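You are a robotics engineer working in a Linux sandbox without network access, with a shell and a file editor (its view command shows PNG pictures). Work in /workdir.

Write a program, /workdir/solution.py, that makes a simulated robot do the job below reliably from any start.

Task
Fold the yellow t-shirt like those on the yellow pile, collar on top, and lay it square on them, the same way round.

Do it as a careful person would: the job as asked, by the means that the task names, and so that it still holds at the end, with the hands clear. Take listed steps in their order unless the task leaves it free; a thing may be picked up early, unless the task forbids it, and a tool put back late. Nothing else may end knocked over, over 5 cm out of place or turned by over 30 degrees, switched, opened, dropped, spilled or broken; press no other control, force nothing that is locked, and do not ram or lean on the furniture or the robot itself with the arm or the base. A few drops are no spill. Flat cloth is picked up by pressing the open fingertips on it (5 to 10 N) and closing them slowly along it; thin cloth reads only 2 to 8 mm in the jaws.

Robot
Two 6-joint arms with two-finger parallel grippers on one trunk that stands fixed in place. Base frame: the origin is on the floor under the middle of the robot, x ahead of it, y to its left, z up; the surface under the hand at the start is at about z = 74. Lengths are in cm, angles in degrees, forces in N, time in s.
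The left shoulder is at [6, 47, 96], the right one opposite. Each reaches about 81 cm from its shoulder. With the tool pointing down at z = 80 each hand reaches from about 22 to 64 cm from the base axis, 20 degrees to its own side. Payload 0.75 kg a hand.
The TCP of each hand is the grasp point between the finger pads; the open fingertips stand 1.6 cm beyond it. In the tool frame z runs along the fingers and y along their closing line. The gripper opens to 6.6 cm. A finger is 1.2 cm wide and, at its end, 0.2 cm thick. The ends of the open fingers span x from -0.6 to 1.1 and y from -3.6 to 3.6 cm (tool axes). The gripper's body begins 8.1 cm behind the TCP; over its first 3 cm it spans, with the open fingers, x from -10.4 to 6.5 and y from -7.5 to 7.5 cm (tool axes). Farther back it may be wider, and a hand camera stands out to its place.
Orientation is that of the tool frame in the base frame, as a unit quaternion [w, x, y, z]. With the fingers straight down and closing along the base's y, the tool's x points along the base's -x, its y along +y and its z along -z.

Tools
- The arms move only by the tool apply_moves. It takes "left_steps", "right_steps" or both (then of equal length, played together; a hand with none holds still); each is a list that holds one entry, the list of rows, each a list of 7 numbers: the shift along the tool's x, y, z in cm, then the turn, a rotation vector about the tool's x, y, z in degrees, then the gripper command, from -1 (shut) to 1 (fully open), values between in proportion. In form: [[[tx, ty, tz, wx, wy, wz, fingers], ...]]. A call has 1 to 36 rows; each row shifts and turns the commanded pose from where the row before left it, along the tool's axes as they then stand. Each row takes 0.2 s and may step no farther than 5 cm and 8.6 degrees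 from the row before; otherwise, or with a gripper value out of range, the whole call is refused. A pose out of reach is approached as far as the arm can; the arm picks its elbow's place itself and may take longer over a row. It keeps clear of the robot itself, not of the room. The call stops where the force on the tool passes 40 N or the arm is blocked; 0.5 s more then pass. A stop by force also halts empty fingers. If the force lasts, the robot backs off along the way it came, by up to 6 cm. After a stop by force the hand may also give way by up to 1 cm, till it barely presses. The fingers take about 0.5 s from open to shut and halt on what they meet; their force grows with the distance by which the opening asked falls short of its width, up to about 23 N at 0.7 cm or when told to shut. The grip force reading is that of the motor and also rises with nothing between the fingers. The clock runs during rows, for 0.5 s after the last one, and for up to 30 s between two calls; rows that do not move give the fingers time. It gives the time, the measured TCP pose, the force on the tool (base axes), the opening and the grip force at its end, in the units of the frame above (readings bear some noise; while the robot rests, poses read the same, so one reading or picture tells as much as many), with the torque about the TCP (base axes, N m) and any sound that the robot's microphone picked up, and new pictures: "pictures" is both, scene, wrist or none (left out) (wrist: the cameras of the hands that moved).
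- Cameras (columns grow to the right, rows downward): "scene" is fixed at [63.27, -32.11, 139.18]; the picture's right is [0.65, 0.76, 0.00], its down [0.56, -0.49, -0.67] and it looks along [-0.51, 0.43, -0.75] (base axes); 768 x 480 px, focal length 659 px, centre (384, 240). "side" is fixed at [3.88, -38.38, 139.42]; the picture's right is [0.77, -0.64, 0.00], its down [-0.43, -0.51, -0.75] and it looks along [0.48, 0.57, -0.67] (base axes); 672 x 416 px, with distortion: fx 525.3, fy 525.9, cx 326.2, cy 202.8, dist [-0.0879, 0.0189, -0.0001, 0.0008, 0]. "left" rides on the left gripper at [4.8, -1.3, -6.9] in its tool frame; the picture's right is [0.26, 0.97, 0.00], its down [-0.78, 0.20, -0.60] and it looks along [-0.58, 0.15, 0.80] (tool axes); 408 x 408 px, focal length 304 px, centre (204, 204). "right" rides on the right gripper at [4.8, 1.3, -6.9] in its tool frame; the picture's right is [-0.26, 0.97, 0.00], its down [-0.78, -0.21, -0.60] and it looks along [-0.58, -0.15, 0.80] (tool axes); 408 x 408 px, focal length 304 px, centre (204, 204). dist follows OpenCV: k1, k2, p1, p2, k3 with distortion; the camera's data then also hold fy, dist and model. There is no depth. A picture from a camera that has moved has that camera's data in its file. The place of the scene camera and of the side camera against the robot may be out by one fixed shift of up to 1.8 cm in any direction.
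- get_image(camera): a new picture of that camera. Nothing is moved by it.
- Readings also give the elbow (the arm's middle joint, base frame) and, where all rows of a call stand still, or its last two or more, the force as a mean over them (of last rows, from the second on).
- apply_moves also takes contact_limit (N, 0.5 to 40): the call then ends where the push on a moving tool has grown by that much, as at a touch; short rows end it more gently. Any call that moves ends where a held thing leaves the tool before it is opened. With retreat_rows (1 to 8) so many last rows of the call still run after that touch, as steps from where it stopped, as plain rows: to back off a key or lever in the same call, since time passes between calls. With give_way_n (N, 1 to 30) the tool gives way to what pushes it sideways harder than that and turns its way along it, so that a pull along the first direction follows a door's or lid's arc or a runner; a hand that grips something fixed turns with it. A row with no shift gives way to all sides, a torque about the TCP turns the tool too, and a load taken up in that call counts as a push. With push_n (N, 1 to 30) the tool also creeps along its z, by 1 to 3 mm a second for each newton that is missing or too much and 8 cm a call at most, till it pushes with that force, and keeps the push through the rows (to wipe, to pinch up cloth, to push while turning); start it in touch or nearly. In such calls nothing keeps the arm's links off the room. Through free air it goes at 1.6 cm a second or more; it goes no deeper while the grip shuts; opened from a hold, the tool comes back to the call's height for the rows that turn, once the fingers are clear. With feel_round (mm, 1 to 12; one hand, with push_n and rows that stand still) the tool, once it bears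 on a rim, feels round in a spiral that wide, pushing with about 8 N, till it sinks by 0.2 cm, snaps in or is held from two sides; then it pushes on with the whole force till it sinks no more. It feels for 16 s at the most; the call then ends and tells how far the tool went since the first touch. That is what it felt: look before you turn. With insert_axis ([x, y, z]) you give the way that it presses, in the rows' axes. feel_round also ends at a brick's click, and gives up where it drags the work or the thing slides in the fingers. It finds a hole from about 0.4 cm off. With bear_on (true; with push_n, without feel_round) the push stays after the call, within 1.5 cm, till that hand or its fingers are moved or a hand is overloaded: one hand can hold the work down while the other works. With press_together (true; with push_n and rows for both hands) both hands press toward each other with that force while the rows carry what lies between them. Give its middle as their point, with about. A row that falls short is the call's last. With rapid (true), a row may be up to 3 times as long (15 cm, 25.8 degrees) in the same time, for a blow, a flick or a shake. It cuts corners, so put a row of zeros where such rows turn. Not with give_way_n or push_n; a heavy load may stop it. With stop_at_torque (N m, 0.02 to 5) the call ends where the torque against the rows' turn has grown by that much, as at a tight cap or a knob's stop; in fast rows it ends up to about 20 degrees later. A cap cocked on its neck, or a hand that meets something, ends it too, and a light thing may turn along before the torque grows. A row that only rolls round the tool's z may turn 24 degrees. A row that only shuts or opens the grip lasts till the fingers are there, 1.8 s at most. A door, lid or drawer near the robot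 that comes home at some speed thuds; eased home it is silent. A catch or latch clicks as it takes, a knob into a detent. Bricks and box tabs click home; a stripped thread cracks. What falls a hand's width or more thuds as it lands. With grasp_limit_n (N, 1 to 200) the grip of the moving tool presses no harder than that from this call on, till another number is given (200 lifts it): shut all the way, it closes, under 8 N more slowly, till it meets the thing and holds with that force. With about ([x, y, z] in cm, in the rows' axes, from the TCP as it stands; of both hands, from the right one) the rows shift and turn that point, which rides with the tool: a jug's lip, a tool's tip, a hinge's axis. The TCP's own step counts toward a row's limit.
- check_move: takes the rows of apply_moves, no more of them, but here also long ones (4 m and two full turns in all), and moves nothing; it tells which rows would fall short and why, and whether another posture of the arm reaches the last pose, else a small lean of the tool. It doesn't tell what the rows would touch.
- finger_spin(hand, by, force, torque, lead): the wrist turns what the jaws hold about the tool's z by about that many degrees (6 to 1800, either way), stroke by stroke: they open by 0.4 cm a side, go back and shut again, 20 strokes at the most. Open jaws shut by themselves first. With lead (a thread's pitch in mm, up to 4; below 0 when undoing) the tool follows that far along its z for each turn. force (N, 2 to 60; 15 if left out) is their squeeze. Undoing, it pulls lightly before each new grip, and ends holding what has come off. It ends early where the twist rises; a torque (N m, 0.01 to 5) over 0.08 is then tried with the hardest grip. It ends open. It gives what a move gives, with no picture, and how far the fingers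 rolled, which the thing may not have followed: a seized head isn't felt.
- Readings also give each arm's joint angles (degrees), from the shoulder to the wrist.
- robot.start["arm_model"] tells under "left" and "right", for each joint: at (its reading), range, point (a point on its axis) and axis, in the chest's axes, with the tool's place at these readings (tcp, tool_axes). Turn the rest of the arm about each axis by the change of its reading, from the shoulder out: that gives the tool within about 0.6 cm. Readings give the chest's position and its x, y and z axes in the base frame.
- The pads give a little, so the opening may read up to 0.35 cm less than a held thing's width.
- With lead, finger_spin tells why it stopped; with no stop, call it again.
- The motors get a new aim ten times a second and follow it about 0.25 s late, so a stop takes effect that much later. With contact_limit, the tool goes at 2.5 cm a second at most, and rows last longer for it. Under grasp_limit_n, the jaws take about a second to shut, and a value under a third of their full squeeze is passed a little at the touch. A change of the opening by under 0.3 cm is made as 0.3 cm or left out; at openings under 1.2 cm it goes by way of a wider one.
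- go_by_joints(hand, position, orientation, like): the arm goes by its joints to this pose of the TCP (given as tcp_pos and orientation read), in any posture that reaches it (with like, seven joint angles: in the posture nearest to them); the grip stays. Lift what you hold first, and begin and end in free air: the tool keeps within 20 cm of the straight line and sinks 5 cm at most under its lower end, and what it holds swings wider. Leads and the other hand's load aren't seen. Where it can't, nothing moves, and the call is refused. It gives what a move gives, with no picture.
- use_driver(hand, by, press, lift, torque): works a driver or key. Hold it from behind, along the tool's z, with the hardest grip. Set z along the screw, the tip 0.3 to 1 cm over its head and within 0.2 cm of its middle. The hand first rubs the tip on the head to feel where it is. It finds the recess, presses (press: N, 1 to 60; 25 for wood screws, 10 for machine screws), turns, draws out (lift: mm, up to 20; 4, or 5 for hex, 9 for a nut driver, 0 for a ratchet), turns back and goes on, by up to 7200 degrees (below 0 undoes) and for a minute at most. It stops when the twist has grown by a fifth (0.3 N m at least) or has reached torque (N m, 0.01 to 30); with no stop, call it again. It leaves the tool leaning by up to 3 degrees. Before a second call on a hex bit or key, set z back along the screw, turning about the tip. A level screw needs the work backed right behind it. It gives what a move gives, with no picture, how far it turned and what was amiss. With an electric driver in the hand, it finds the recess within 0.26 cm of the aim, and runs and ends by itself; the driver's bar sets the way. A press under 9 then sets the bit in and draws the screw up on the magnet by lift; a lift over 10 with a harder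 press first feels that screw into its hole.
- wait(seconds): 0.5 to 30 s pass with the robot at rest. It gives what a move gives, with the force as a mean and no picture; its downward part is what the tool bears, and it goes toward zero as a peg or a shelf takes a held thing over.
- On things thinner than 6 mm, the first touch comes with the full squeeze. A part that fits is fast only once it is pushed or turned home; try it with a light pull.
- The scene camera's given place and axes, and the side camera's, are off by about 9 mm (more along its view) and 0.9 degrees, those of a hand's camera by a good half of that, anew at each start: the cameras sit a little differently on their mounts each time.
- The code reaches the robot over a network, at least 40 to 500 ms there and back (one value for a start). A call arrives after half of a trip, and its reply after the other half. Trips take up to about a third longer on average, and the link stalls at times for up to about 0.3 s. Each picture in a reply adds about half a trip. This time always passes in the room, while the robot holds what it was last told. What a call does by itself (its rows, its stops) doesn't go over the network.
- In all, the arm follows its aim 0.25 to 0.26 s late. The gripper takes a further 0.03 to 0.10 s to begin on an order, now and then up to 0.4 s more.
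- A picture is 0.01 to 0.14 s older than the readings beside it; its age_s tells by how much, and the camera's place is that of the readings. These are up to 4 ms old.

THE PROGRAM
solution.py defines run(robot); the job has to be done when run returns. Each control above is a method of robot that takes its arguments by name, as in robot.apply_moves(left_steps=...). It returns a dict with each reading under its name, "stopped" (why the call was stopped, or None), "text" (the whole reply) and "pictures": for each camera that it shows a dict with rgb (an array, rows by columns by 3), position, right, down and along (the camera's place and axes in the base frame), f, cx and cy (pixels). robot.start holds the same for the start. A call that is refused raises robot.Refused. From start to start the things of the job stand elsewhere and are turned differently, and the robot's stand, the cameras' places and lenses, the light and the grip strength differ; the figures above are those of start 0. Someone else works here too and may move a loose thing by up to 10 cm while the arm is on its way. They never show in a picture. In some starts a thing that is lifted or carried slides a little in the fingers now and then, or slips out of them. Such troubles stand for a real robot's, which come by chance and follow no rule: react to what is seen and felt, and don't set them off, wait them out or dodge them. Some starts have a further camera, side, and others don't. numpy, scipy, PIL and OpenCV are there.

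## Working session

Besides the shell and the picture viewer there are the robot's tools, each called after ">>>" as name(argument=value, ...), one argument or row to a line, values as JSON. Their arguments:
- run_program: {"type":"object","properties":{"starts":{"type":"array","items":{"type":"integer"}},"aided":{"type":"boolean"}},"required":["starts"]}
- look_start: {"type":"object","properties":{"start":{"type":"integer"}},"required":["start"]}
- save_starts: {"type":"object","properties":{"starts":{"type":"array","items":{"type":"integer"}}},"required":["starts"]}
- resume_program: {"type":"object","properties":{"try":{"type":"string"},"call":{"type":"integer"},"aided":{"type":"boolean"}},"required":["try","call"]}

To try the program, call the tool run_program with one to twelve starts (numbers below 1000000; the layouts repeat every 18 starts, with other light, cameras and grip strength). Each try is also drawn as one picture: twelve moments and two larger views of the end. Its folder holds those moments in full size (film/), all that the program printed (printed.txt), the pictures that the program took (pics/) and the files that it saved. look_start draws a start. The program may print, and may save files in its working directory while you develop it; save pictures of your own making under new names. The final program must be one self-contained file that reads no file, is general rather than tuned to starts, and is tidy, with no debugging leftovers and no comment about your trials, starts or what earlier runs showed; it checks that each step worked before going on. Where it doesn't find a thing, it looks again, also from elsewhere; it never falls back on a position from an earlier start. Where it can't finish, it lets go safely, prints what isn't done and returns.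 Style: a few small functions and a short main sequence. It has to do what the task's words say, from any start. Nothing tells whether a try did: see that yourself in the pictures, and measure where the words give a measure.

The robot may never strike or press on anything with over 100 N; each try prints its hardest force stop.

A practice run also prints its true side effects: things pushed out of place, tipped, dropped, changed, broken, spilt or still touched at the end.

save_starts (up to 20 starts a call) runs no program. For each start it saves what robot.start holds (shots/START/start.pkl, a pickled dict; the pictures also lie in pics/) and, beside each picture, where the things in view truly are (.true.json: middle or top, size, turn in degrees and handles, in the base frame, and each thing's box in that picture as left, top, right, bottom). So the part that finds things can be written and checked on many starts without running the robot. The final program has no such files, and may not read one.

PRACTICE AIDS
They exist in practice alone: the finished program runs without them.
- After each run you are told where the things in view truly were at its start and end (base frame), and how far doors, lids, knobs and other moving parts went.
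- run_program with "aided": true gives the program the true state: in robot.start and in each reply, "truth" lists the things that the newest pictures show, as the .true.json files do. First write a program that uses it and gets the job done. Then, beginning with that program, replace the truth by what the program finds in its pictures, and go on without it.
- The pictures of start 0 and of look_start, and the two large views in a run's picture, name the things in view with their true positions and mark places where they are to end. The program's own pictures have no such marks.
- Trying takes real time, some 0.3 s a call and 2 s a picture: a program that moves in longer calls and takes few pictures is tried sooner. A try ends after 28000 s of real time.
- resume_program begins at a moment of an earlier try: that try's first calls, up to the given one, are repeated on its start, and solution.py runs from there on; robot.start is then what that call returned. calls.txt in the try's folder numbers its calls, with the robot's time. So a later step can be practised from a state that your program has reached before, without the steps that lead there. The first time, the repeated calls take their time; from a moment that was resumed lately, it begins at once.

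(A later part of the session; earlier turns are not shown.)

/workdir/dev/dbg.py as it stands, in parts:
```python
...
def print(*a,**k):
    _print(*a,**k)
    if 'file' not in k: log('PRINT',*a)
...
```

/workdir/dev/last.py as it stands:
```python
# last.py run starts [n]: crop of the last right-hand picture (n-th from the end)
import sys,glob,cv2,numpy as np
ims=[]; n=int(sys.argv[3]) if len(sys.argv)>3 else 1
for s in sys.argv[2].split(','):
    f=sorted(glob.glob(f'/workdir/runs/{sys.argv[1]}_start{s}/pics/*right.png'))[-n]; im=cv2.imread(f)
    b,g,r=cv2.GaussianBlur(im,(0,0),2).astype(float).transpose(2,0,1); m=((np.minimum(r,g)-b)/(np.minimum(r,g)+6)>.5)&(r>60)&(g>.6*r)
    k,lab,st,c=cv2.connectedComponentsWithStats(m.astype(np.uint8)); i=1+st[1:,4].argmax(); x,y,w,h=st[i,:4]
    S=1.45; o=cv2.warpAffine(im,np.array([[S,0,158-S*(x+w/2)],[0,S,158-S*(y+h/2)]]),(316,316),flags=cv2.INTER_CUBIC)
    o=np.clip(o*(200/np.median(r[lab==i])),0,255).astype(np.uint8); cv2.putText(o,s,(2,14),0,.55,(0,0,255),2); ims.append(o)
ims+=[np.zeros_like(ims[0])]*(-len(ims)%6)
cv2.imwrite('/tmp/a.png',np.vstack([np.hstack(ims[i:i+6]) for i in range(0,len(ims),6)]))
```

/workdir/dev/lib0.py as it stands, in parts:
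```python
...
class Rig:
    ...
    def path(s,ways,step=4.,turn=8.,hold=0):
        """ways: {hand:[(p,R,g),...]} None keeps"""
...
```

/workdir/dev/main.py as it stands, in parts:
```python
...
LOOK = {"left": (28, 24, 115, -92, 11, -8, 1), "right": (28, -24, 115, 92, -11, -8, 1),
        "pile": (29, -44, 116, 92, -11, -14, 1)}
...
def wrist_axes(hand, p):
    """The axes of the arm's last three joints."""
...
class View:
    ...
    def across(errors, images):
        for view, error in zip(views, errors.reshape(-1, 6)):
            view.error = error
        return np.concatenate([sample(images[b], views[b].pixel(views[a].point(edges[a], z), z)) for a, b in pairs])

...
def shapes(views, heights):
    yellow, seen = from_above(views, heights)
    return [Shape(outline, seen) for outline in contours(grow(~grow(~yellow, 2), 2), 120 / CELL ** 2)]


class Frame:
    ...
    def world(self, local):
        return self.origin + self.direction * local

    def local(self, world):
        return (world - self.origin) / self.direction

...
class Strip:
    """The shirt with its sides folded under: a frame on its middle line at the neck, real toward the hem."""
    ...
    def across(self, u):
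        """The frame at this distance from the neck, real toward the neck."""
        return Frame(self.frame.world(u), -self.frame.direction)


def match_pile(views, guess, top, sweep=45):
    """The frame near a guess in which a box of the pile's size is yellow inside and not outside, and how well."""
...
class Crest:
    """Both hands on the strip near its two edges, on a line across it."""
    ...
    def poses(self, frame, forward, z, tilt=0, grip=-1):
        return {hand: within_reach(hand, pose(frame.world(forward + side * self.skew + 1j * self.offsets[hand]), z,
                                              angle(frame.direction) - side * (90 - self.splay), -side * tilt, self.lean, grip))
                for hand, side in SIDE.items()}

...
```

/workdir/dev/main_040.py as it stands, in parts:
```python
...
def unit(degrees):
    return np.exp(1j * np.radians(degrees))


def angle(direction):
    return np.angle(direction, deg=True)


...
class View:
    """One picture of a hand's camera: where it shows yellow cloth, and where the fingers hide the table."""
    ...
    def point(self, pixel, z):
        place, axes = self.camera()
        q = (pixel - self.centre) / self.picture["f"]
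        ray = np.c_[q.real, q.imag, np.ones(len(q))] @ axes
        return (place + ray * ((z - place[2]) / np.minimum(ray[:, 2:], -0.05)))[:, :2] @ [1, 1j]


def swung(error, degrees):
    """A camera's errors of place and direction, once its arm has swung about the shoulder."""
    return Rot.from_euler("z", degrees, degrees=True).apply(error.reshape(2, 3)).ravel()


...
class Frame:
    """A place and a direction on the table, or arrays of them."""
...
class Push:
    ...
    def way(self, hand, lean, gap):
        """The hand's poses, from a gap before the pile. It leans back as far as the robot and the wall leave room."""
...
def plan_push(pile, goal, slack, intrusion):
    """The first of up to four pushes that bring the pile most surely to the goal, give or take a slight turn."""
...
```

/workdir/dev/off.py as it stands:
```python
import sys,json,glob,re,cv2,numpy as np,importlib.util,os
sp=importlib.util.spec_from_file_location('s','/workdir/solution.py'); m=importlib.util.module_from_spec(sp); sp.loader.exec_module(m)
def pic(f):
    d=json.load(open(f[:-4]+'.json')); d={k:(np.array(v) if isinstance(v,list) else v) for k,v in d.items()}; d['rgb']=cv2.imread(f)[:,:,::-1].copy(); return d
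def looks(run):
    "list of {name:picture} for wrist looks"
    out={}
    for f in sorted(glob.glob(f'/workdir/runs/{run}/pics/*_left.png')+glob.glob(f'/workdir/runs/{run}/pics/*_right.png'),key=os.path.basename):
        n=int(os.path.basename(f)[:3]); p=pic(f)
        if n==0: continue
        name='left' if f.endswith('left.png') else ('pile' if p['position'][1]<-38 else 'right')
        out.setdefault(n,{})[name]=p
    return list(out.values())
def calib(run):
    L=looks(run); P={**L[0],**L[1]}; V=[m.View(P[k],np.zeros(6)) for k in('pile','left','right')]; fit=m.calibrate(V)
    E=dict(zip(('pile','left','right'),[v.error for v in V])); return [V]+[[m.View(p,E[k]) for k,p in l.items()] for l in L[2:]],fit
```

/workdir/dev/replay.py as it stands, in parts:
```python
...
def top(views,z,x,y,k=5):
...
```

>>> run_program(
  starts=[181,182,183,184,185,186,187,188,189,190,191,192],
)

```text
start 181: the program ran to its end; ended at 432 s after 164 calls; force stops 0; side effects: none; picture: runs/041_start181/film.png
truly, at the start (base frame, cm): yellow t-shirt middle [41.7, 2.0, 74.2], its own corners (two of the hem, then the upper outer ends) [[65.7, -13.4, 74.2], [63.9, 19.8, 74.2], [28.9, 26.6, 74.3], [31.5, -23.8, 74.3]], the middle of its top edge [21.4, 0.9, 74.2], 100% lying open; letter cube middle [26.1, 37.8, 75.6], turned -86.0 degrees; round bead middle [30.5, 40.2, 75.7], turned -74.0 degrees; folded yellow t-shirt middle [42.5, -41.2, 77.1], turned -121.0 degrees; beadable pen middle [40.8, 45.0, 83.0], turned -90.0 degrees; folded yellow t-shirt middle [41.7, -41.4, 75.0], turned -124.0 degrees; letter cube middle [26.1, 42.6, 75.6], turned -90.0 degrees; end ball middle [30.5, 45.0, 75.7], turned -90.0 degrees; pin board middle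 [28.3, 45.0, 74.7], turned -90.0 degrees; letter cube middle [26.1, 47.4, 75.6], turned -94.0 degrees
truly, at the end (base frame, cm): yellow t-shirt middle [40.4, -40.3, 79.4], its own corners (two of the hem, then the upper outer ends) [[48.9, -41.2, 79.1], [43.8, -48.8, 79.1], [47.6, -36.8, 79.6], [43.5, -40.0, 80.3]], the middle of its top edge [51.9, -43.8, 78.3], 29% lying open; folded yellow t-shirt middle [41.8, -39.3, 77.1], turned -114.0 degrees; letter cube middle [26.1, 37.8, 75.6], turned -86.0 degrees; round bead middle [30.5, 40.2, 75.7], turned -74.0 degrees; folded yellow t-shirt middle [42.1, -38.9, 75.0], turned -117.0 degrees; beadable pen middle [40.8, 45.0, 83.0], turned -90.0 degrees

start 182: the program ran to its end; ended at 334 s after 136 calls; force stops 0; side effects: none; picture: runs/041_start182/film.png
truly, at the start (base frame, cm): yellow t-shirt middle [41.7, 2.0, 74.2], its own corners (two of the hem, then the upper outer ends) [[65.7, -13.5, 74.2], [63.9, 19.8, 74.2], [28.9, 26.6, 74.3], [31.5, -23.8, 74.3]], the middle of its top edge [21.4, 0.9, 74.2], 100% lying open; letter cube middle [26.1, 37.8, 75.6], turned -86.0 degrees; round bead middle [30.5, 40.2, 75.7], turned -74.0 degrees; beadable pen middle [40.8, 45.0, 83.0], turned -90.0 degrees; letter cube middle [26.1, 42.6, 75.6], turned -90.0 degrees; end ball middle [30.5, 45.0, 75.7], turned -90.0 degrees; pin board middle [28.3, 45.0, 74.7], turned -90.0 degrees; letter cube middle [26.1, 47.4, 75.6], turned -94.0 degrees; round bead middle [30.5, 49.8, 75.7], turned -82.0 degrees; letter cube middle [26.1, 52.2, 75.6], turned -98.0 degrees; folded yellow t-shirt middle [34.1, -44.0, 77.1], turned -75.0 degrees; folded yellow t-shirt middle [34.3, -44.3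, 75.0], turned -77.0 degrees
truly, at the end (base frame, cm): yellow t-shirt middle [33.6, -44.9, 79.4], its own corners (two of the hem, then the upper outer ends) [[40.2, -38.2, 79.1], [41.6, -46.5, 79.0], [37.7, -39.2, 79.4], [39.1, -48.7, 79.9]], the middle of its top edge [45.0, -42.2, 78.3], 29% lying open; folded yellow t-shirt middle [35.1, -43.9, 77.1], turned -77.0 degrees; folded yellow t-shirt middle [35.4, -43.0, 75.0], turned -77.0 degrees; letter cube middle [26.1, 37.8, 75.6], turned -86.0 degrees; round bead middle [30.5, 40.2, 75.7], turned -74.0 degrees; beadable pen middle [40.8, 45.0, 83.0], turned -90.0 degrees

start 183: the program ran to its end; ended at 408 s after 158 calls; force stops 0; side effects: none; picture: runs/041_start183/film.png
truly, at the start (base frame, cm): yellow t-shirt middle [41.7, -3.0, 74.2], its own corners (two of the hem, then the upper outer ends) [[65.7, -18.5, 74.2], [63.9, 14.8, 74.2], [28.9, 21.6, 74.3], [31.5, -28.8, 74.3]], the middle of its top edge [21.4, -4.1, 74.2], 100% lying open; letter cube middle [26.1, 32.8, 75.6], turned -86.0 degrees; round bead middle [30.5, 35.2, 75.7], turned -74.0 degrees; beadable pen middle [40.8, 40.0, 83.0], turned -90.0 degrees; letter cube middle [26.1, 37.6, 75.6], turned -90.0 degrees; end ball middle [30.5, 40.0, 75.7], turned -90.0 degrees; pin board middle [28.3, 40.0, 74.7], turned -90.0 degrees; folded yellow t-shirt middle [44.6, -45.1, 77.1], turned -113.0 degrees; letter cube middle [26.1, 42.4, 75.6], turned -94.0 degrees; folded yellow t-shirt middle [44.0, -45.3, 75.0], turned -115.0 degrees; round bead middle [30.5, 44.8, 75.7], turned -82.0 degrees; letter cube middle [26.1, 47.2, 75.6], turned -98.0 degrees
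truly, at the end (base frame, cm): yellow t-shirt middle [40.9, -44.7, 79.5], its own corners (two of the hem, then the upper outer ends) [[48.4, -41.4, 79.1], [45.1, -47.4, 79.7], [46.8, -43.1, 80.2], [43.3, -43.2, 80.6]], the middle of its top edge [52.2, -47.8, 78.3], 28% lying open; letter cube middle [26.1, 32.8, 75.6], turned -86.0 degrees; beadable pen middle [40.8, 40.0, 83.0], turned -90.0 degrees; round bead middle [30.5, 35.2, 75.7], turned -74.0 degrees; folded yellow t-shirt middle [42.7, -44.2, 77.1], turned -106.0 degrees; letter cube middle [26.1, 37.6, 75.6], turned -90.0 degrees; end ball middle [30.5, 40.0, 75.7], turned -90.0 degrees; letter cube middle [26.1, 42.4, 75.6], turned -94.0 degrees; folded yellow t-shirt middle [43.5, -44.5, 75.0], turned -107.0 degrees; pin board middle [28.3, 40.0, 74.7], turned -90.0 degrees

start 184: the program ran to its end; ended at 447 s after 181 calls; force stops 0; side effects: none; picture: runs/041_start184/film.png
truly, at the start (base frame, cm): yellow t-shirt middle [46.7, -8.0, 74.2], its own corners (two of the hem, then the upper outer ends) [[70.7, -23.5, 74.2], [68.9, 9.8, 74.2], [33.9, 16.6, 74.3], [36.5, -33.8, 74.3]], the middle of its top edge [26.4, -9.1, 74.2], 100% lying open; letter cube middle [31.1, 27.8, 75.6], turned -86.0 degrees; round bead middle [35.5, 30.2, 75.7], turned -74.0 degrees; letter cube middle [31.1, 32.6, 75.6], turned -90.0 degrees; beadable pen middle [45.8, 35.0, 83.0], turned -90.0 degrees; end ball middle [35.5, 35.0, 75.7], turned -90.0 degrees; pin board middle [33.3, 35.0, 74.7], turned -90.0 degrees; letter cube middle [31.1, 37.4, 75.6], turned -94.0 degrees
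truly, at the end (base frame, cm): yellow t-shirt middle [55.6, -49.9, 79.4], its own corners (two of the hem, then the upper outer ends) [[60.5, -48.3, 79.7], [62.3, -53.6, 79.2], [61.0, -47.7, 80.2], [59.6, -51.3, 79.8]], the middle of its top edge [66.9, -53.5, 78.3], 28% lying open; letter cube middle [31.1, 27.8, 75.6], turned -86.0 degrees; round bead middle [35.5, 30.2, 75.7], turned -74.0 degrees; letter cube middle [31.1, 32.6, 75.6], turned -90.0 degrees; beadable pen middle [45.8, 35.0, 83.0], turned -90.0 degrees; end ball middle [35.5, 35.0, 75.7], turned -90.0 degrees; letter cube middle [31.1, 37.4, 75.6], turned -94.0 degrees; pin board middle [33.3, 35.0, 74.7], turned -90.0 degrees

start 185: the program ran to its end; ended at 425 s after 158 calls; force stops 0; side effects: none; picture: runs/041_start185/film.png
truly, at the start (base frame, cm): yellow t-shirt middle [41.7, 2.0, 74.2], its own corners (two of the hem, then the upper outer ends) [[65.7, -13.5, 74.2], [63.9, 19.8, 74.2], [28.9, 26.6, 74.3], [31.5, -23.8, 74.3]], the middle of its top edge [21.4, 0.9, 74.2], 100% lying open; letter cube middle [26.1, 37.8, 75.6], turned -86.0 degrees; round bead middle [30.5, 40.2, 75.7], turned -74.0 degrees; beadable pen middle [40.8, 45.0, 83.0], turned -90.0 degrees; letter cube middle [26.1, 42.6, 75.6], turned -90.0 degrees; folded yellow t-shirt middle [38.7, -43.3, 77.1], turned -117.0 degrees; end ball middle [30.5, 45.0, 75.7], turned -90.0 degrees; pin board middle [28.3, 45.0, 74.7], turned -90.0 degrees; folded yellow t-shirt middle [38.1, -43.5, 75.0], turned -120.0 degrees; letter cube middle [26.1, 47.4, 75.6], turned -94.0 degrees; round bead middle [30.5, 49.8, 75.7], turned -82.0 degrees
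truly, at the end (base frame, cm): yellow t-shirt middle [36.6, -42.2, 79.5], its own corners (two of the hem, then the upper outer ends) [[45.3, -42.4, 79.2], [43.3, -46.0, 79.1], [41.4, -40.4, 79.6], [39.1, -49.5, 79.8]], the middle of its top edge [47.8, -45.5, 78.3], 27% lying open; folded yellow t-shirt middle [37.6, -42.4, 77.1], turned -108.0 degrees; folded yellow t-shirt middle [37.8, -43.3, 75.0], turned -110.0 degrees; letter cube middle [26.1, 37.8, 75.6], turned -86.0 degrees; round bead middle [30.5, 40.2, 75.7], turned -74.0 degrees; beadable pen middle [40.8, 45.0, 83.0], turned -90.0 degrees; letter cube middle [26.1, 42.6, 75.6], turned -90.0 degrees

start 186: the program ran to its end; ended at 450 s after 154 calls; force stops 0; side effects: none; picture: runs/041_start186/film.png
truly, at the start (base frame, cm): yellow t-shirt middle [41.7, 2.0, 74.2], its own corners (two of the hem, then the upper outer ends) [[65.7, -13.4, 74.2], [63.9, 19.8, 74.2], [28.9, 26.6, 74.3], [31.5, -23.8, 74.3]], the middle of its top edge [21.4, 0.9, 74.2], 100% lying open; letter cube middle [26.1, 37.8, 75.6], turned -86.0 degrees; round bead middle [30.5, 40.2, 75.7], turned -74.0 degrees; beadable pen middle [40.8, 45.0, 83.0], turned -90.0 degrees; letter cube middle [26.1, 42.6, 75.6], turned -90.0 degrees; end ball middle [30.5, 45.0, 75.7], turned -90.0 degrees; pin board middle [28.3, 45.0, 74.7], turned -90.0 degrees; letter cube middle [26.1, 47.4, 75.6], turned -94.0 degrees; round bead middle [30.5, 49.8, 75.7], turned -82.0 degrees
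truly, at the end (base frame, cm): yellow t-shirt middle [47.5, -39.3, 79.5], its own corners (two of the hem, then the upper outer ends) [[48.8, -35.2, 79.9], [54.2, -43.5, 78.9], [53.3, -32.6, 78.6], [52.0, -40.9, 79.4]], the middle of its top edge [59.2, -33.3, 78.3], 30% lying open; letter cube middle [26.1, 37.8, 75.6], turned -86.0 degrees; round bead middle [30.5, 40.2, 75.7], turned -74.0 degrees; beadable pen middle [40.8, 45.0, 83.0], turned -90.0 degrees; folded yellow t-shirt middle [48.2, -37.1, 77.1], turned -68.0 degrees; letter cube middle [26.1, 42.6, 75.6], turned -90.0 degrees

start 187: the program ran to its end; ended at 361 s after 137 calls; force stops 0; side effects: none; picture: runs/041_start187/film.png
truly, at the start (base frame, cm): yellow t-shirt middle [41.7, 2.0, 74.2], its own corners (two of the hem, then the upper outer ends) [[65.7, -13.5, 74.2], [63.9, 19.8, 74.2], [28.9, 26.6, 74.3], [31.5, -23.8, 74.3]], the middle of its top edge [21.4, 0.9, 74.2], 100% lying open; letter cube middle [26.1, 37.8, 75.6], turned -86.0 degrees; round bead middle [30.5, 40.2, 75.7], turned -74.0 degrees; beadable pen middle [40.8, 45.0, 83.0], turned -90.0 degrees; letter cube middle [26.1, 42.6, 75.6], turned -90.0 degrees; end ball middle [30.5, 45.0, 75.7], turned -90.0 degrees; pin board middle [28.3, 45.0, 74.7], turned -90.0 degrees; folded yellow t-shirt middle [46.0, -45.0, 77.1], turned -71.0 degrees; letter cube middle [26.1, 47.4, 75.6], turned -94.0 degrees; folded yellow t-shirt middle [46.2, -45.5, 75.0], turned -74.0 degrees
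truly, at the end (base frame, cm): yellow t-shirt middle [45.5, -47.5, 79.3], its own corners (two of the hem, then the upper outer ends) [[51.5, -38.6, 79.2], [54.9, -45.1, 79.1], [48.4, -43.3, 79.1], [51.8, -49.7, 79.5]], the middle of its top edge [56.4, -44.7, 78.9], 30% lying open; folded yellow t-shirt middle [46.8, -47.0, 77.1], turned -70.0 degrees; letter cube middle [26.1, 37.8, 75.6], turned -86.0 degrees; round bead middle [30.5, 40.2, 75.7], turned -74.0 degrees; folded yellow t-shirt middle [46.4, -46.0, 75.0], turned -70.0 degrees; beadable pen middle [40.8, 45.0, 83.0], turned -90.0 degrees

start 188: the program ran to its end; ended at 373 s after 164 calls; force stops 9, the hardest at 47 N; side effects: none; picture: runs/041_start188/film.png
truly, at the start (base frame, cm): yellow t-shirt middle [41.7, 2.0, 74.2], its own corners (two of the hem, then the upper outer ends) [[65.7, -13.4, 74.2], [63.9, 19.8, 74.2], [28.9, 26.6, 74.3], [31.5, -23.8, 74.3]], the middle of its top edge [21.4, 0.9, 74.2], 100% lying open; folded yellow t-shirt middle [39.8, -42.4, 77.1], turned -120.0 degrees; folded yellow t-shirt middle [39.1, -42.6, 75.0], turned -122.0 degrees; pin board middle [28.3, 45.0, 74.7], turned -90.0 degrees
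truly, at the end (base frame, cm): yellow t-shirt middle [59.5, 1.8, 75.0], its own corners (two of the hem, then the upper outer ends) [[48.7, 0.5, 74.2], [51.6, 0.0, 74.3], [71.2, 3.6, 74.4], [66.1, -4.1, 74.1]], the middle of its top edge [77.5, 3.1, 74.2], 39% lying open; folded yellow t-shirt middle [39.3, -43.5, 77.1], turned -114.0 degrees; folded yellow t-shirt middle [38.5, -43.6, 75.0], turned -116.0 degrees
A move was cut short: stopped in row 3 (right hand): the force on the tool passed its limit at 47 N (the readings are from after the stop); the commanded pose is now the measured one
A move was cut short: stopped in row 4 (right hand): the force on the tool passed its limit at 41 N (the readings are from after the stop); the commanded pose is now the measured one
A move was cut short: stopped in row 3 (right hand): the force on the tool passed its limit at 40 N (the readings are from after the stop); the commanded pose is now the measured one
A move was cut short: stopped in row 4 (right hand): the force on the tool passed its limit at 40 N (the readings are from after the stop); the commanded pose is now the measured one
A move was cut short: stopped in row 3 (right hand): the force on the tool passed its limit at 41 N (the readings are from after the stop); the commanded pose is now the measured one
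A move was cut short: stopped in row 3 (right hand): the force on the tool passed its limit at 40 N (the readings are from after the stop); the commanded pose is now the measured one
A move was cut short: stopped in row 3 (right hand): the force on the tool passed its limit at 40 N (the readings are from after the stop); the commanded pose is now the measured one
A move was cut short: stopped in row 4 (right hand): the force on the tool passed its limit at 43 N (the readings are from after the stop); the commanded pose is now the measured one
A move was cut short: stopped in row 3 (right hand): the force on the tool passed its limit at 40 N (the readings are from after the stop); the commanded pose is now the measured one
Not done: the pile does not get to its place

start 189: the program ran to its end; ended at 367 s after 157 calls; force stops 0; side effects: none; picture: runs/041_start189/film.png
truly, at the start (base frame, cm): yellow t-shirt middle [41.7, 2.0, 74.2], its own corners (two of the hem, then the upper outer ends) [[65.7, -13.5, 74.2], [63.9, 19.8, 74.2], [28.9, 26.6, 74.3], [31.5, -23.8, 74.3]], the middle of its top edge [21.4, 0.9, 74.2], 100% lying open; letter cube middle [26.1, 37.8, 75.6], turned -86.0 degrees; round bead middle [30.5, 40.2, 75.7], turned -74.0 degrees; beadable pen middle [40.8, 45.0, 83.0], turned -90.0 degrees; letter cube middle [26.1, 42.6, 75.6], turned -90.0 degrees; folded yellow t-shirt middle [44.9, -42.2, 77.1], turned -114.0 degrees; end ball middle [30.5, 45.0, 75.7], turned -90.0 degrees; folded yellow t-shirt middle [44.3, -42.4, 75.0], turned -117.0 degrees; pin board middle [28.3, 45.0, 74.7], turned -90.0 degrees; letter cube middle [26.1, 47.4, 75.6], turned -94.0 degrees
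truly, at the end (base frame, cm): yellow t-shirt middle [42.7, -42.6, 79.4], its own corners (two of the hem, then the upper outer ends) [[56.4, -40.1, 79.6], [45.4, -49.5, 79.2], [48.5, -41.1, 79.3], [44.8, -47.7, 78.6]], the middle of its top edge [53.2, -45.0, 79.0], 28% lying open; folded yellow t-shirt middle [43.6, -42.0, 77.1], turned -113.0 degrees; letter cube middle [26.1, 37.8, 75.6], turned -86.0 degrees; round bead middle [30.5, 40.2, 75.7], turned -74.0 degrees; beadable pen middle [40.8, 45.0, 83.0], turned -90.0 degrees; folded yellow t-shirt middle [44.4, -41.8, 75.0], turned -114.0 degrees; letter cube middle [26.1, 42.6, 75.6], turned -90.0 degrees

start 190: the program ran to its end; ended at 344 s after 138 calls; force stops 0; side effects: none; picture: runs/041_start190/film.png
truly, at the start (base frame, cm): yellow t-shirt middle [41.7, 2.0, 74.2], its own corners (two of the hem, then the upper outer ends) [[65.7, -13.4, 74.2], [63.9, 19.8, 74.2], [28.9, 26.6, 74.3], [31.5, -23.8, 74.3]], the middle of its top edge [21.4, 0.9, 74.2], 100% lying open; letter cube middle [26.1, 37.8, 75.6], turned -86.0 degrees; round bead middle [30.5, 40.2, 75.7], turned -74.0 degrees; beadable pen middle [40.8, 45.0, 83.0], turned -90.0 degrees; letter cube middle [26.1, 42.6, 75.6], turned -90.0 degrees; end ball middle [30.5, 45.0, 75.7], turned -90.0 degrees; pin board middle [28.3, 45.0, 74.7], turned -90.0 degrees; letter cube middle [26.1, 47.4, 75.6], turned -94.0 degrees; round bead middle [30.5, 49.8, 75.7], turned -82.0 degrees; folded yellow t-shirt middle [37.8, -45.2, 77.1], turned -109.0 degrees; letter cube middle [26.1, 52.2, 75.6], turned -98.0 degrees; folded yellow t-shirt middle [37.3, -45.8, 75.0], turned -111.0 degrees
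truly, at the end (base frame, cm): yellow t-shirt middle [35.7, -45.7, 79.4], its own corners (two of the hem, then the upper outer ends) [[46.1, -45.8, 79.1], [38.9, -51.6, 79.3], [41.7, -44.1, 79.4], [39.6, -48.8, 78.7]], the middle of its top edge [46.1, -46.5, 79.3], 28% lying open; folded yellow t-shirt middle [38.0, -45.5, 77.1], turned -102.0 degrees; folded yellow t-shirt middle [37.9, -45.2, 75.0], turned -103.0 degrees; letter cube middle [26.1, 37.8, 75.6], turned -86.0 degrees; round bead middle [30.5, 40.2, 75.7], turned -74.0 degrees; beadable pen middle [40.8, 45.0, 83.0], turned -90.0 degrees

start 191: the program ran to its end; ended at 453 s after 171 calls; force stops 0; side effects: none; picture: runs/041_start191/film.png
truly, at the start (base frame, cm): yellow t-shirt middle [46.7, -8.0, 74.2], its own corners (two of the hem, then the upper outer ends) [[70.7, -23.5, 74.2], [68.9, 9.8, 74.2], [33.9, 16.6, 74.3], [36.5, -33.8, 74.3]], the middle of its top edge [26.4, -9.1, 74.2], 100% lying open; letter cube middle [31.1, 27.8, 75.6], turned -86.0 degrees; round bead middle [35.5, 30.2, 75.7], turned -74.0 degrees; folded yellow t-shirt middle [58.3, -47.7, 77.1], turned -89.0 degrees; letter cube middle [31.1, 32.6, 75.6], turned -90.0 degrees; folded yellow t-shirt middle [58.2, -48.6, 75.0], turned -91.0 degrees; beadable pen middle [45.8, 35.0, 83.0], turned -90.0 degrees; end ball middle [35.5, 35.0, 75.7], turned -90.0 degrees; pin board middle [33.3, 35.0, 74.7], turned -90.0 degrees; letter cube middle [31.1, 37.4, 75.6], turned -94.0 degrees; round bead middle [35.5, 39.8, 75.7], turned -82.0 degrees; letter cube middle [31.1, 42.2, 75.6], turned -98.0 degrees
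truly, at the end (base frame, cm): yellow t-shirt middle [57.3, -48.3, 79.3], its own corners (two of the hem, then the upper outer ends) [[66.3, -44.0, 79.2], [67.3, -49.0, 79.2], [60.5, -44.4, 79.5], [63.7, -51.7, 79.1]], the middle of its top edge [68.2, -48.0, 79.1], 27% lying open; letter cube middle [31.1, 27.8, 75.6], turned -86.0 degrees; letter cube middle [31.1, 32.6, 75.6], turned -90.0 degrees; round bead middle [35.5, 30.2, 75.7], turned -74.0 degrees; beadable pen middle [45.8, 35.0, 83.0], turned -90.0 degrees; end ball middle [35.5, 35.0, 75.7], turned -90.0 degrees; letter cube middle [31.1, 37.4, 75.6], turned -94.0 degrees; pin board middle [33.3, 35.0, 74.7], turned -90.0 degrees; round bead middle [35.5, 39.8, 75.7], turned -82.0 degrees

start 192: the program ran to its end; ended at 323 s after 135 calls; force stops 0; side effects: none; picture: runs/041_start192/film.png
truly, at the start (base frame, cm): yellow t-shirt middle [41.7, 2.0, 74.2], its own corners (two of the hem, then the upper outer ends) [[65.7, -13.4, 74.2], [63.9, 19.8, 74.2], [28.9, 26.6, 74.3], [31.5, -23.8, 74.3]], the middle of its top edge [21.4, 0.9, 74.2], 100% lying open; folded yellow t-shirt middle [41.6, -41.1, 77.1], turned -82.0 degrees; letter cube middle [26.1, 37.8, 75.6], turned -86.0 degrees; folded yellow t-shirt middle [41.8, -41.4, 75.0], turned -84.0 degrees; round bead middle [30.5, 40.2, 75.7], turned -74.0 degrees; beadable pen middle [40.8, 45.0, 83.0], turned -90.0 degrees; letter cube middle [26.1, 42.6, 75.6], turned -90.0 degrees; end ball middle [30.5, 45.0, 75.7], turned -90.0 degrees; pin board middle [28.3, 45.0, 74.7], turned -90.0 degrees
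truly, at the end (base frame, cm): yellow t-shirt middle [39.1, -41.8, 79.5], its own corners (two of the hem, then the upper outer ends) [[46.7, -38.9, 79.2], [46.0, -42.4, 79.1], [44.0, -40.2, 79.9], [41.1, -37.7, 80.6]], the middle of its top edge [51.0, -40.5, 78.3], 28% lying open; folded yellow t-shirt middle [40.7, -41.1, 77.1], turned -84.0 degrees; letter cube middle [26.1, 37.8, 75.6], turned -86.0 degrees; round bead middle [30.5, 40.2, 75.7], turned -74.0 degrees; folded yellow t-shirt middle [40.9, -40.5, 75.0], turned -85.0 degrees; beadable pen middle [40.8, 45.0, 83.0], turned -90.0 degrees; letter cube middle [26.1, 42.6, 75.6], turned -90.0 degrees
```

```bash
cd /workdir && python3 dev/last.py 041 181,182,183,184,185,186,187,188,189,190,191,192; sed -n 55,130p runs/041_start188/calls.txt | tr '\n' ';'; ls runs/041_start188/pics | grep right.png | tr '\n' ' '
```

```text
55 158.2 s apply_moves;56 166.1 s apply_moves;57 167.2 s apply_moves;58 170.5 s apply_moves;59 172.8 s apply_moves;60 173.9 s apply_moves;61 176.6 s apply_moves;62 185.1 s apply_moves;63 186.7 s apply_moves;64 188.9 s apply_moves;65 190.1 s apply_moves;66 192.1 s apply_moves;67 193.7 s apply_moves;68 195.4 s apply_moves;69 196.3 s apply_moves;70 197.6 s apply_moves;71 204.9 s apply_moves;72 208.7 s apply_moves;73 210.4 s apply_moves;74 212.7 s apply_moves;75 214.2 s apply_moves;76 215.5 s apply_moves;77 216.3 s apply_moves;78 217.2 s apply_moves;79 218.1 s apply_moves;80 221.2 s apply_moves;81 225.4 s apply_moves;82 226.9 s apply_moves;83 229.2 s apply_moves;84 230.7 s apply_moves;85 232.1 s apply_moves;86 232.9 s apply_moves;87 233.8 s apply_moves;88 234.7 s apply_moves;89 237.8 s apply_moves;90 242.1 s apply_moves;91 243.6 s apply_moves;92 245.8 s apply_moves;93 247.4 s apply_moves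;94 248.6 s apply_moves;95 249.5 s apply_moves;96 250.4 s apply_moves;97 251.3 s apply_moves;98 254.5 s apply_moves;99 258.7 s apply_moves;100 260.4 s apply_moves;101 262.6 s apply_moves;102 263.9 s apply_moves;103 265.2 s apply_moves;104 266.1 s apply_moves;105 267.0 s apply_moves;106 267.9 s apply_moves;107 271.0 s apply_moves;108 275.1 s apply_moves;109 276.6 s apply_moves;110 278.9 s apply_moves;111 280.2 s apply_moves;112 281.4 s apply_moves;113 282.3 s apply_moves;114 283.2 s apply_moves;115 284.1 s apply_moves;116 287.2 s apply_moves;117 291.2 s apply_moves;118 292.7 s apply_moves;119 295.1 s apply_moves;120 296.4 s apply_moves;121 297.6 s apply_moves;122 298.6 s apply_moves;123 299.5 s apply_moves;124 300.4 s apply_moves;125 303.5 s apply_moves;126 307.5 s apply_moves;127 309.1 s apply_moves;128 311.4 s apply_moves;129 312.7 s apply_moves;130 314.0 s apply_moves;000_right.png 002_right.png 005_right.png 015_right.png 026_right.png 044_right.png 054_right.png 056_right.png 065_right.png 066_right.png 068_right.png 080_right.png 081_right.png 083_right.png 096_right.png 106_right.png 117_right.png 127_right.png 137_right.png 147_right.png 157_right.png 167_right.png 177_right.png 187_right.png 198_right.png 
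```

View /tmp/a.png

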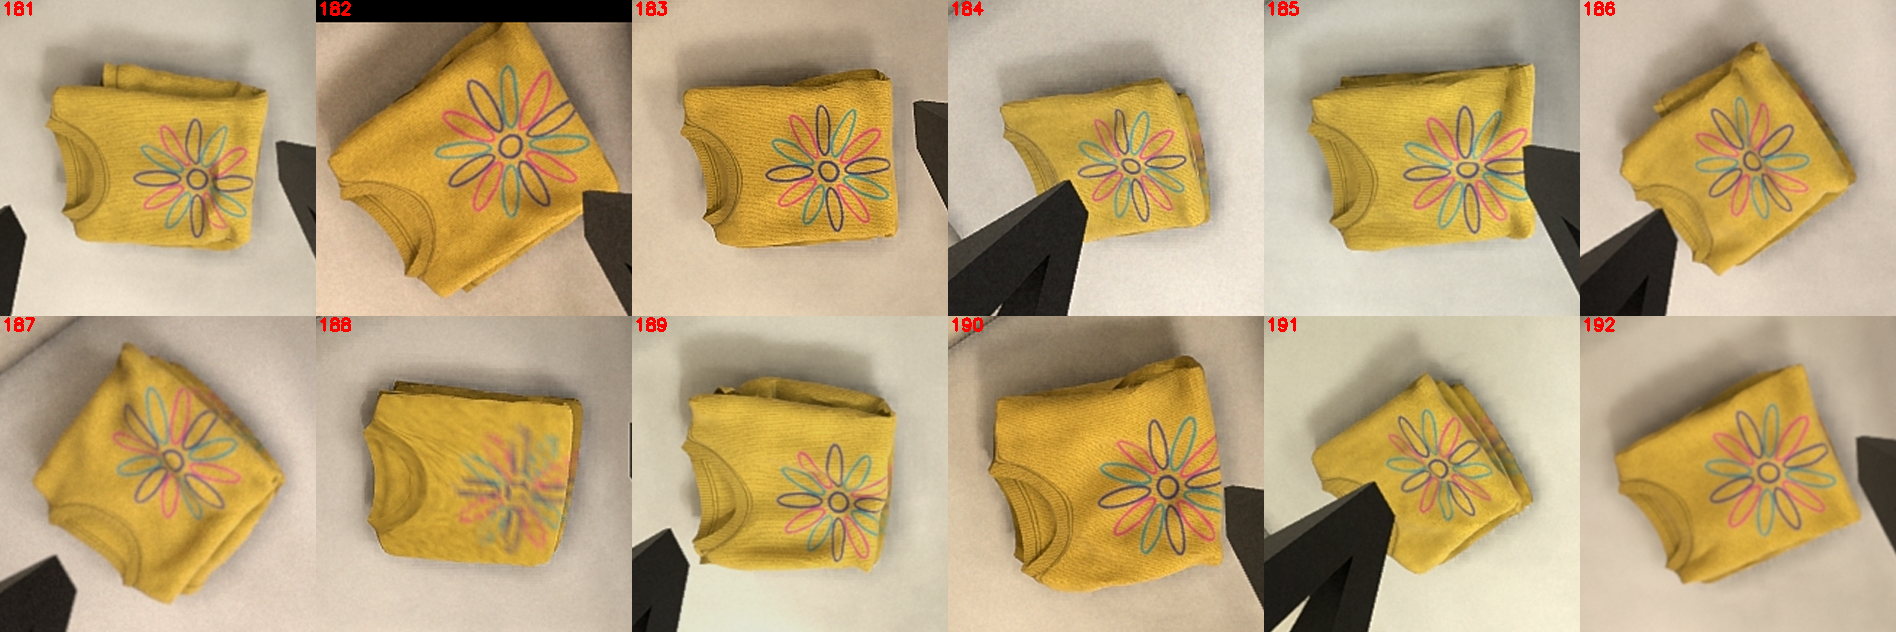

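View /workdir/runs/041_start188/film.png

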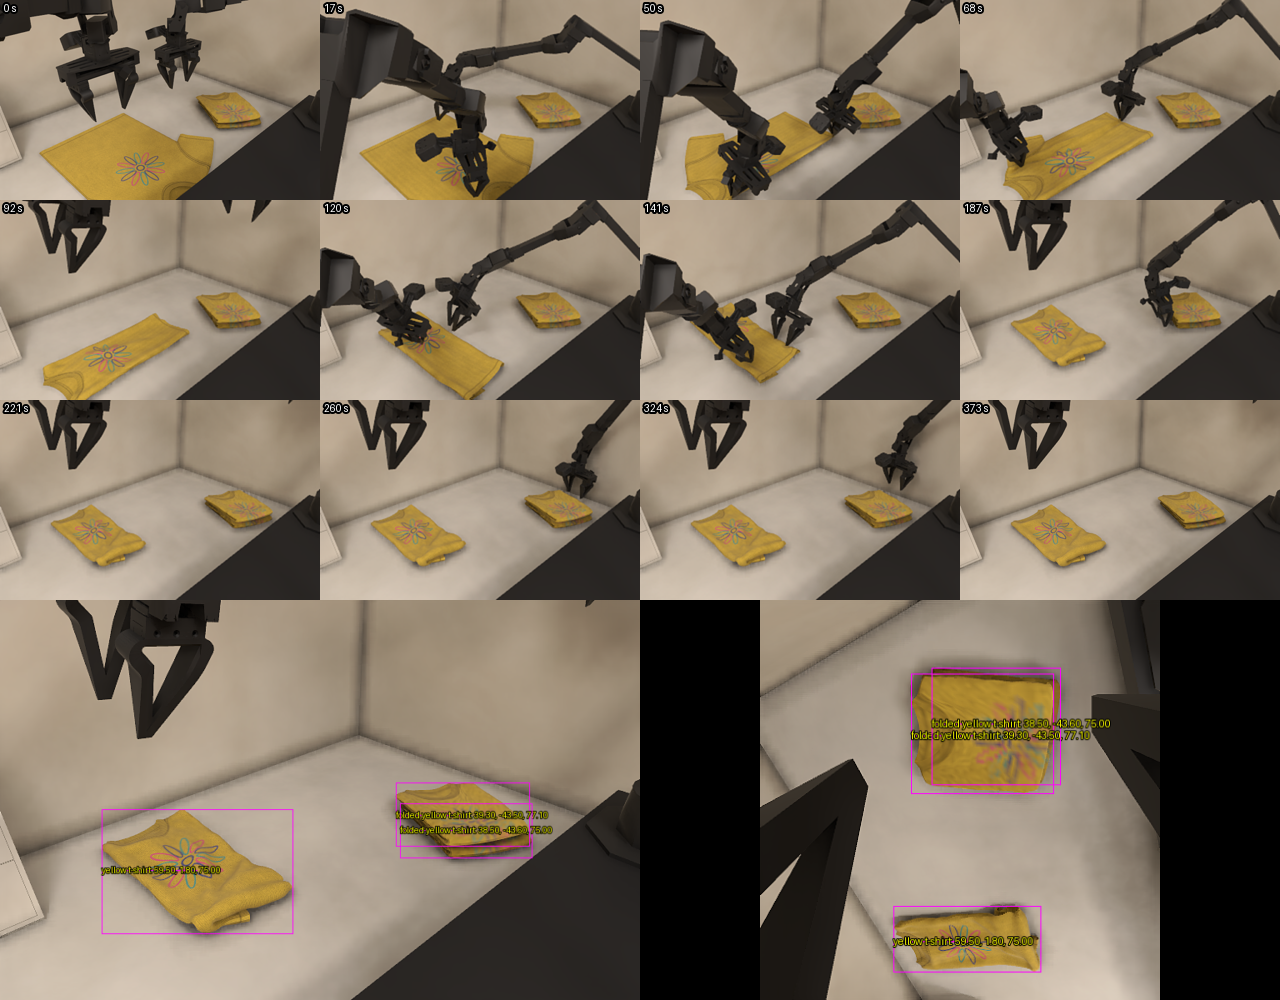

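```bash
cd /workdir && cat > dev/wall.py <<'E'
import sys; sys.path.insert(0,'/workdir/dev')
from replay import *
V,_=calib('041_start188'); v=V[-1][0]
G=V[0][0]
print('cam',v.picture['position'],G.picture['position'])
v=m.View(v.picture,m.swung(G.error,m.angle(v.picture['position'][0]+1j*v.picture['position'][1]-(6-47j))-m.angle(G.picture['position'][0]+1j*G.picture['position'][1]-(6-47j))))
print('wall',v.point(np.array([0+95j,80+47j,158+0j]),74))
pile=m.Frame(38.7-43.6j,m.unit(-25.5)); dock=m.Frame(31.8+0j,1+0j)
p=m.plan_push(pile,dock,4,lambda f:np.maximum(-44.5-f.origin.imag,f.origin.imag-1))
np.set_printoptions(precision=1,suppress=True)
print(p.side,p.chord,p.turn,p.offset,p.room,p.way('right',13,3.3)[0],p.way('right',0,5.3)[0])
E
timeout 60 python3 dev/wall.py; python3 dev/last.py 039 137,151,158,160,161,162,163,164,165,166,167,168; python3 - <<'E'
import cv2,numpy as np,glob
a=cv2.imread('/tmp/a.png'); fs=sorted(glob.glob('/workdir/runs/041_start188/film/*.png'))
r=np.hstack([cv2.resize(cv2.imread(f)[0:260,340:640],(632,548)) for f in (fs[7],fs[9],fs[10])])
cv2.imwrite('/tmp/a.png',np.vstack([a,r]))
E
diff dev/main_039.py dev/main_040.py | grep -v '"""' | head -70
```

```text
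cam [ 25.51 -50.88 124.56] [ 25.98 -46.71 124.81]
wall [76.57102452-67.55638639j 55.76332331-67.00464332j
 40.17801494-66.61358986j]
(6.123233995736766e-17+1j) (23.946245236510617+0.4987847098568637j) 54.099999999999994 -4.928550985006818 5.949999999999999 [ 38.  -56.5  74.6  64.5   0.    4.    1. ] [ 37.1 -58.3  74.6  64.5   0.    0.    1. ]
29c29
< TUCK, MIDDLE = 9.0, 20.7  # the cross folds of the strip: from its hem, and from its neck
---
> TUCK, MIDDLE = 8.8, 20.5  # the cross folds of the strip: from its hem, and from its neck
31c31
< LAY_IN = 1.8  # how far inside the pile's end the fingertips put the last fold down
---
> LAY_IN = 1.9  # how far inside the pile's end the fingertips put the last fold down
651a652
>         self.skew = 0  # how far the left hand stands ahead of the line, and the right one behind it
657,659c658,660
<         return {hand: within_reach(hand, pose(frame.world(forward + 1j * self.offsets[hand]), z,
<                                               angle(frame.direction) - (90 - self.splay) * SIDE[hand], -SIDE[hand] * tilt,
<                                               self.lean, grip)) for hand in HANDS}
---
>         return {hand: within_reach(hand, pose(frame.world(forward + side * self.skew + 1j * self.offsets[hand]), z,
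>                                               angle(frame.direction) - side * (90 - self.splay), -side * tilt, self.lean, grip))
>                 for hand, side in SIDE.items()}
708,714c709,719
< def near_end(arms, hand, pile):
<     view = View(arms.reply["pictures"][hand], np.r_[0, 0, 0, arms.misreading(hand, arms.aim[hand])])
<     local = np.arange(-9.5, -15.5, -0.1)[:, None] + 1j * SIDE[hand] * np.arange(0.5, 6.6, 0.5)
<     pixel = view.pixel(pile.world(local), PILE_TOP - 0.7)
<     votes = (sample(view.hidden, pixel) == 0) * (sample(view.yellow, pixel) - 0.3)
<     return local[votes.sum(1).cumsum().argmax(), 0].real
---
> def sight_end(crest, aim, pile):
>     arms, ends = crest.arms, []
>     crest.follow(aim, PILE_TOP, [(crest.clear(aim, -8), 3, 12)], step=1.4, hold=1, pictures="wrist")
>     for hand in HANDS:
>         view = View(arms.reply["pictures"][hand], np.r_[0, 0, 0, arms.misreading(hand, arms.aim[hand])])
>         local = np.arange(-9.5, -15.5, -0.1)[:, None] + 1j * SIDE[hand] * np.arange(0.5, 6.6, 0.5)
>         pixel = view.pixel(pile.world(local), PILE_TOP - 0.7)
>         votes = (sample(view.hidden, pixel) == 0) * (sample(view.yellow, pixel) - 0.3)
>         ends.append(local[votes.sum(1).cumsum().argmax(), 0].real)
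>     return np.mean(ends), np.clip((ends[0] - ends[1]) / 2, -0.6, 1)
720,721c725,726
<     This may shift the pile's top shirt, so the hands look for its end before they put the fold down.
<     The aim lies a little to the left, since the shirt creeps ahead when the pile is pushed back.
---
>     The hands square themselves to the pile's end first, and look for it again before they put the fold down,
>     since the drag may shift the top shirt. They aim a little to the left, as the shirt creeps when the pile is pushed.
723a729,732
>     aim = Frame(pile.world(0.65j), pile.direction * unit(-1))
>     crest.follow(aim, PILE_TOP, [(-5, 12, 12)])
>     _, skew = sight_end(crest, aim, pile)
>     crest.follow(aim, PILE_TOP, [(-5, 12, 12)])
726c735
<     aim = Frame(pile.world(0.7j), pile.direction * unit(-2.5))
---
>     crest.skew = skew
729,733c738,741
<     crest.follow(aim, PILE_TOP, [(crest.clear(aim, -8), 3, 12)], step=1.4, hold=1, pictures="wrist")
<     left, right = (near_end(arms, hand, pile) + LAY_IN for hand in HANDS)
<     aim = Frame(aim.world((left + right) / 2), aim.direction * unit(np.clip(4.7 * (right - left), -6, 6) + 1.5))
<     crest.follow(aim, PILE_TOP, [(crest.clear(aim, 0), 2.4, 14)], step=0.8, hold=1)
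<     crest.release(aim, PILE_TOP, crest.clear(aim, 0), 2.4, 14, 0)
---
>     end, crest.skew = sight_end(crest, aim, pile)
>     end = crest.clear(aim, end + LAY_IN)
>     crest.follow(aim, PILE_TOP, [(end, 2.4, 14)], step=0.8, hold=1)
>     crest.release(aim, PILE_TOP, end, 2.4, 14, 0)
```

View /tmp/a.png

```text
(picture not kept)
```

```bash
cd /workdir && cat > dev/pinchview.py <<'E'
import sys; sys.path.insert(0,'/workdir/dev')
from replay import *
from multiprocessing import Pool
def one(s):
    V,_=calib(f'041_start{s}'); two=[v for v in V[1:] if len(v)==2]
    E={'left':V[0][1].error,'right':V[0][2].error}
    off={h:np.linalg.solve(m.wrist_axes(h,np.array(m.LOOK[h],float)).T,E[h][3:]) for h in m.HANDS}
    low=[i for i,v in enumerate(two) if v[0].picture['position'][2]<100]; k=low[-2]; j=low[-3]
    pre=two[j-2]+two[j-1]; pile,_=m.match_pile(pre,m.Frame(32+0j,1),78.2)
    cells=np.concatenate([x.cells for x in m.shapes(pre,[74.6]) if abs(x.middle-pile.origin)<45]); L=pile.local(cells)
    st=m.Strip(pile.world(L[L.real>14.95]),part=(4,26)); line=st.across(20.5); P=m.Crest(None,max(5.6,st.width/2-2.4),20).poses(line,0,80)
    ims=[top(pre,74.8,(42,82),(-13,13),7)]
    for h,v in zip(m.HANDS,two[k]):
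        v.error=np.r_[0,0,0,off[h]@m.wrist_axes(h,P[h])]; ims.append(top([v],74.8,(42,82),(-13,13),7))
    for im in ims:
        for y in (-1,1):
            Q=line.world(np.array([-10,15])+.5j*y*st.width); cv2.polylines(im,[np.c_[(13-Q.imag)*7,(82-Q.real)*7].astype(np.int32)],False,(255,0,0),1)
    cv2.putText(ims[0],f'{s} w{st.width:.1f} a{m.angle(line.direction):.0f} p{m.angle(pile.direction):.0f} y{pile.local(line.origin).imag:.1f}',(2,12),0,.4,(0,0,200),1)
    return np.hstack(ims)
with Pool(2) as p: R=p.map(one,[181,186,189,187,182,183,185,190,192])
cv2.imwrite('/tmp/b.png',np.vstack([np.hstack(R[i:i+3]) for i in (0,3,6)]))
E
OMP_NUM_THREADS=1 timeout 100 python3 dev/pinchview.py
```

```text
(no output)
```

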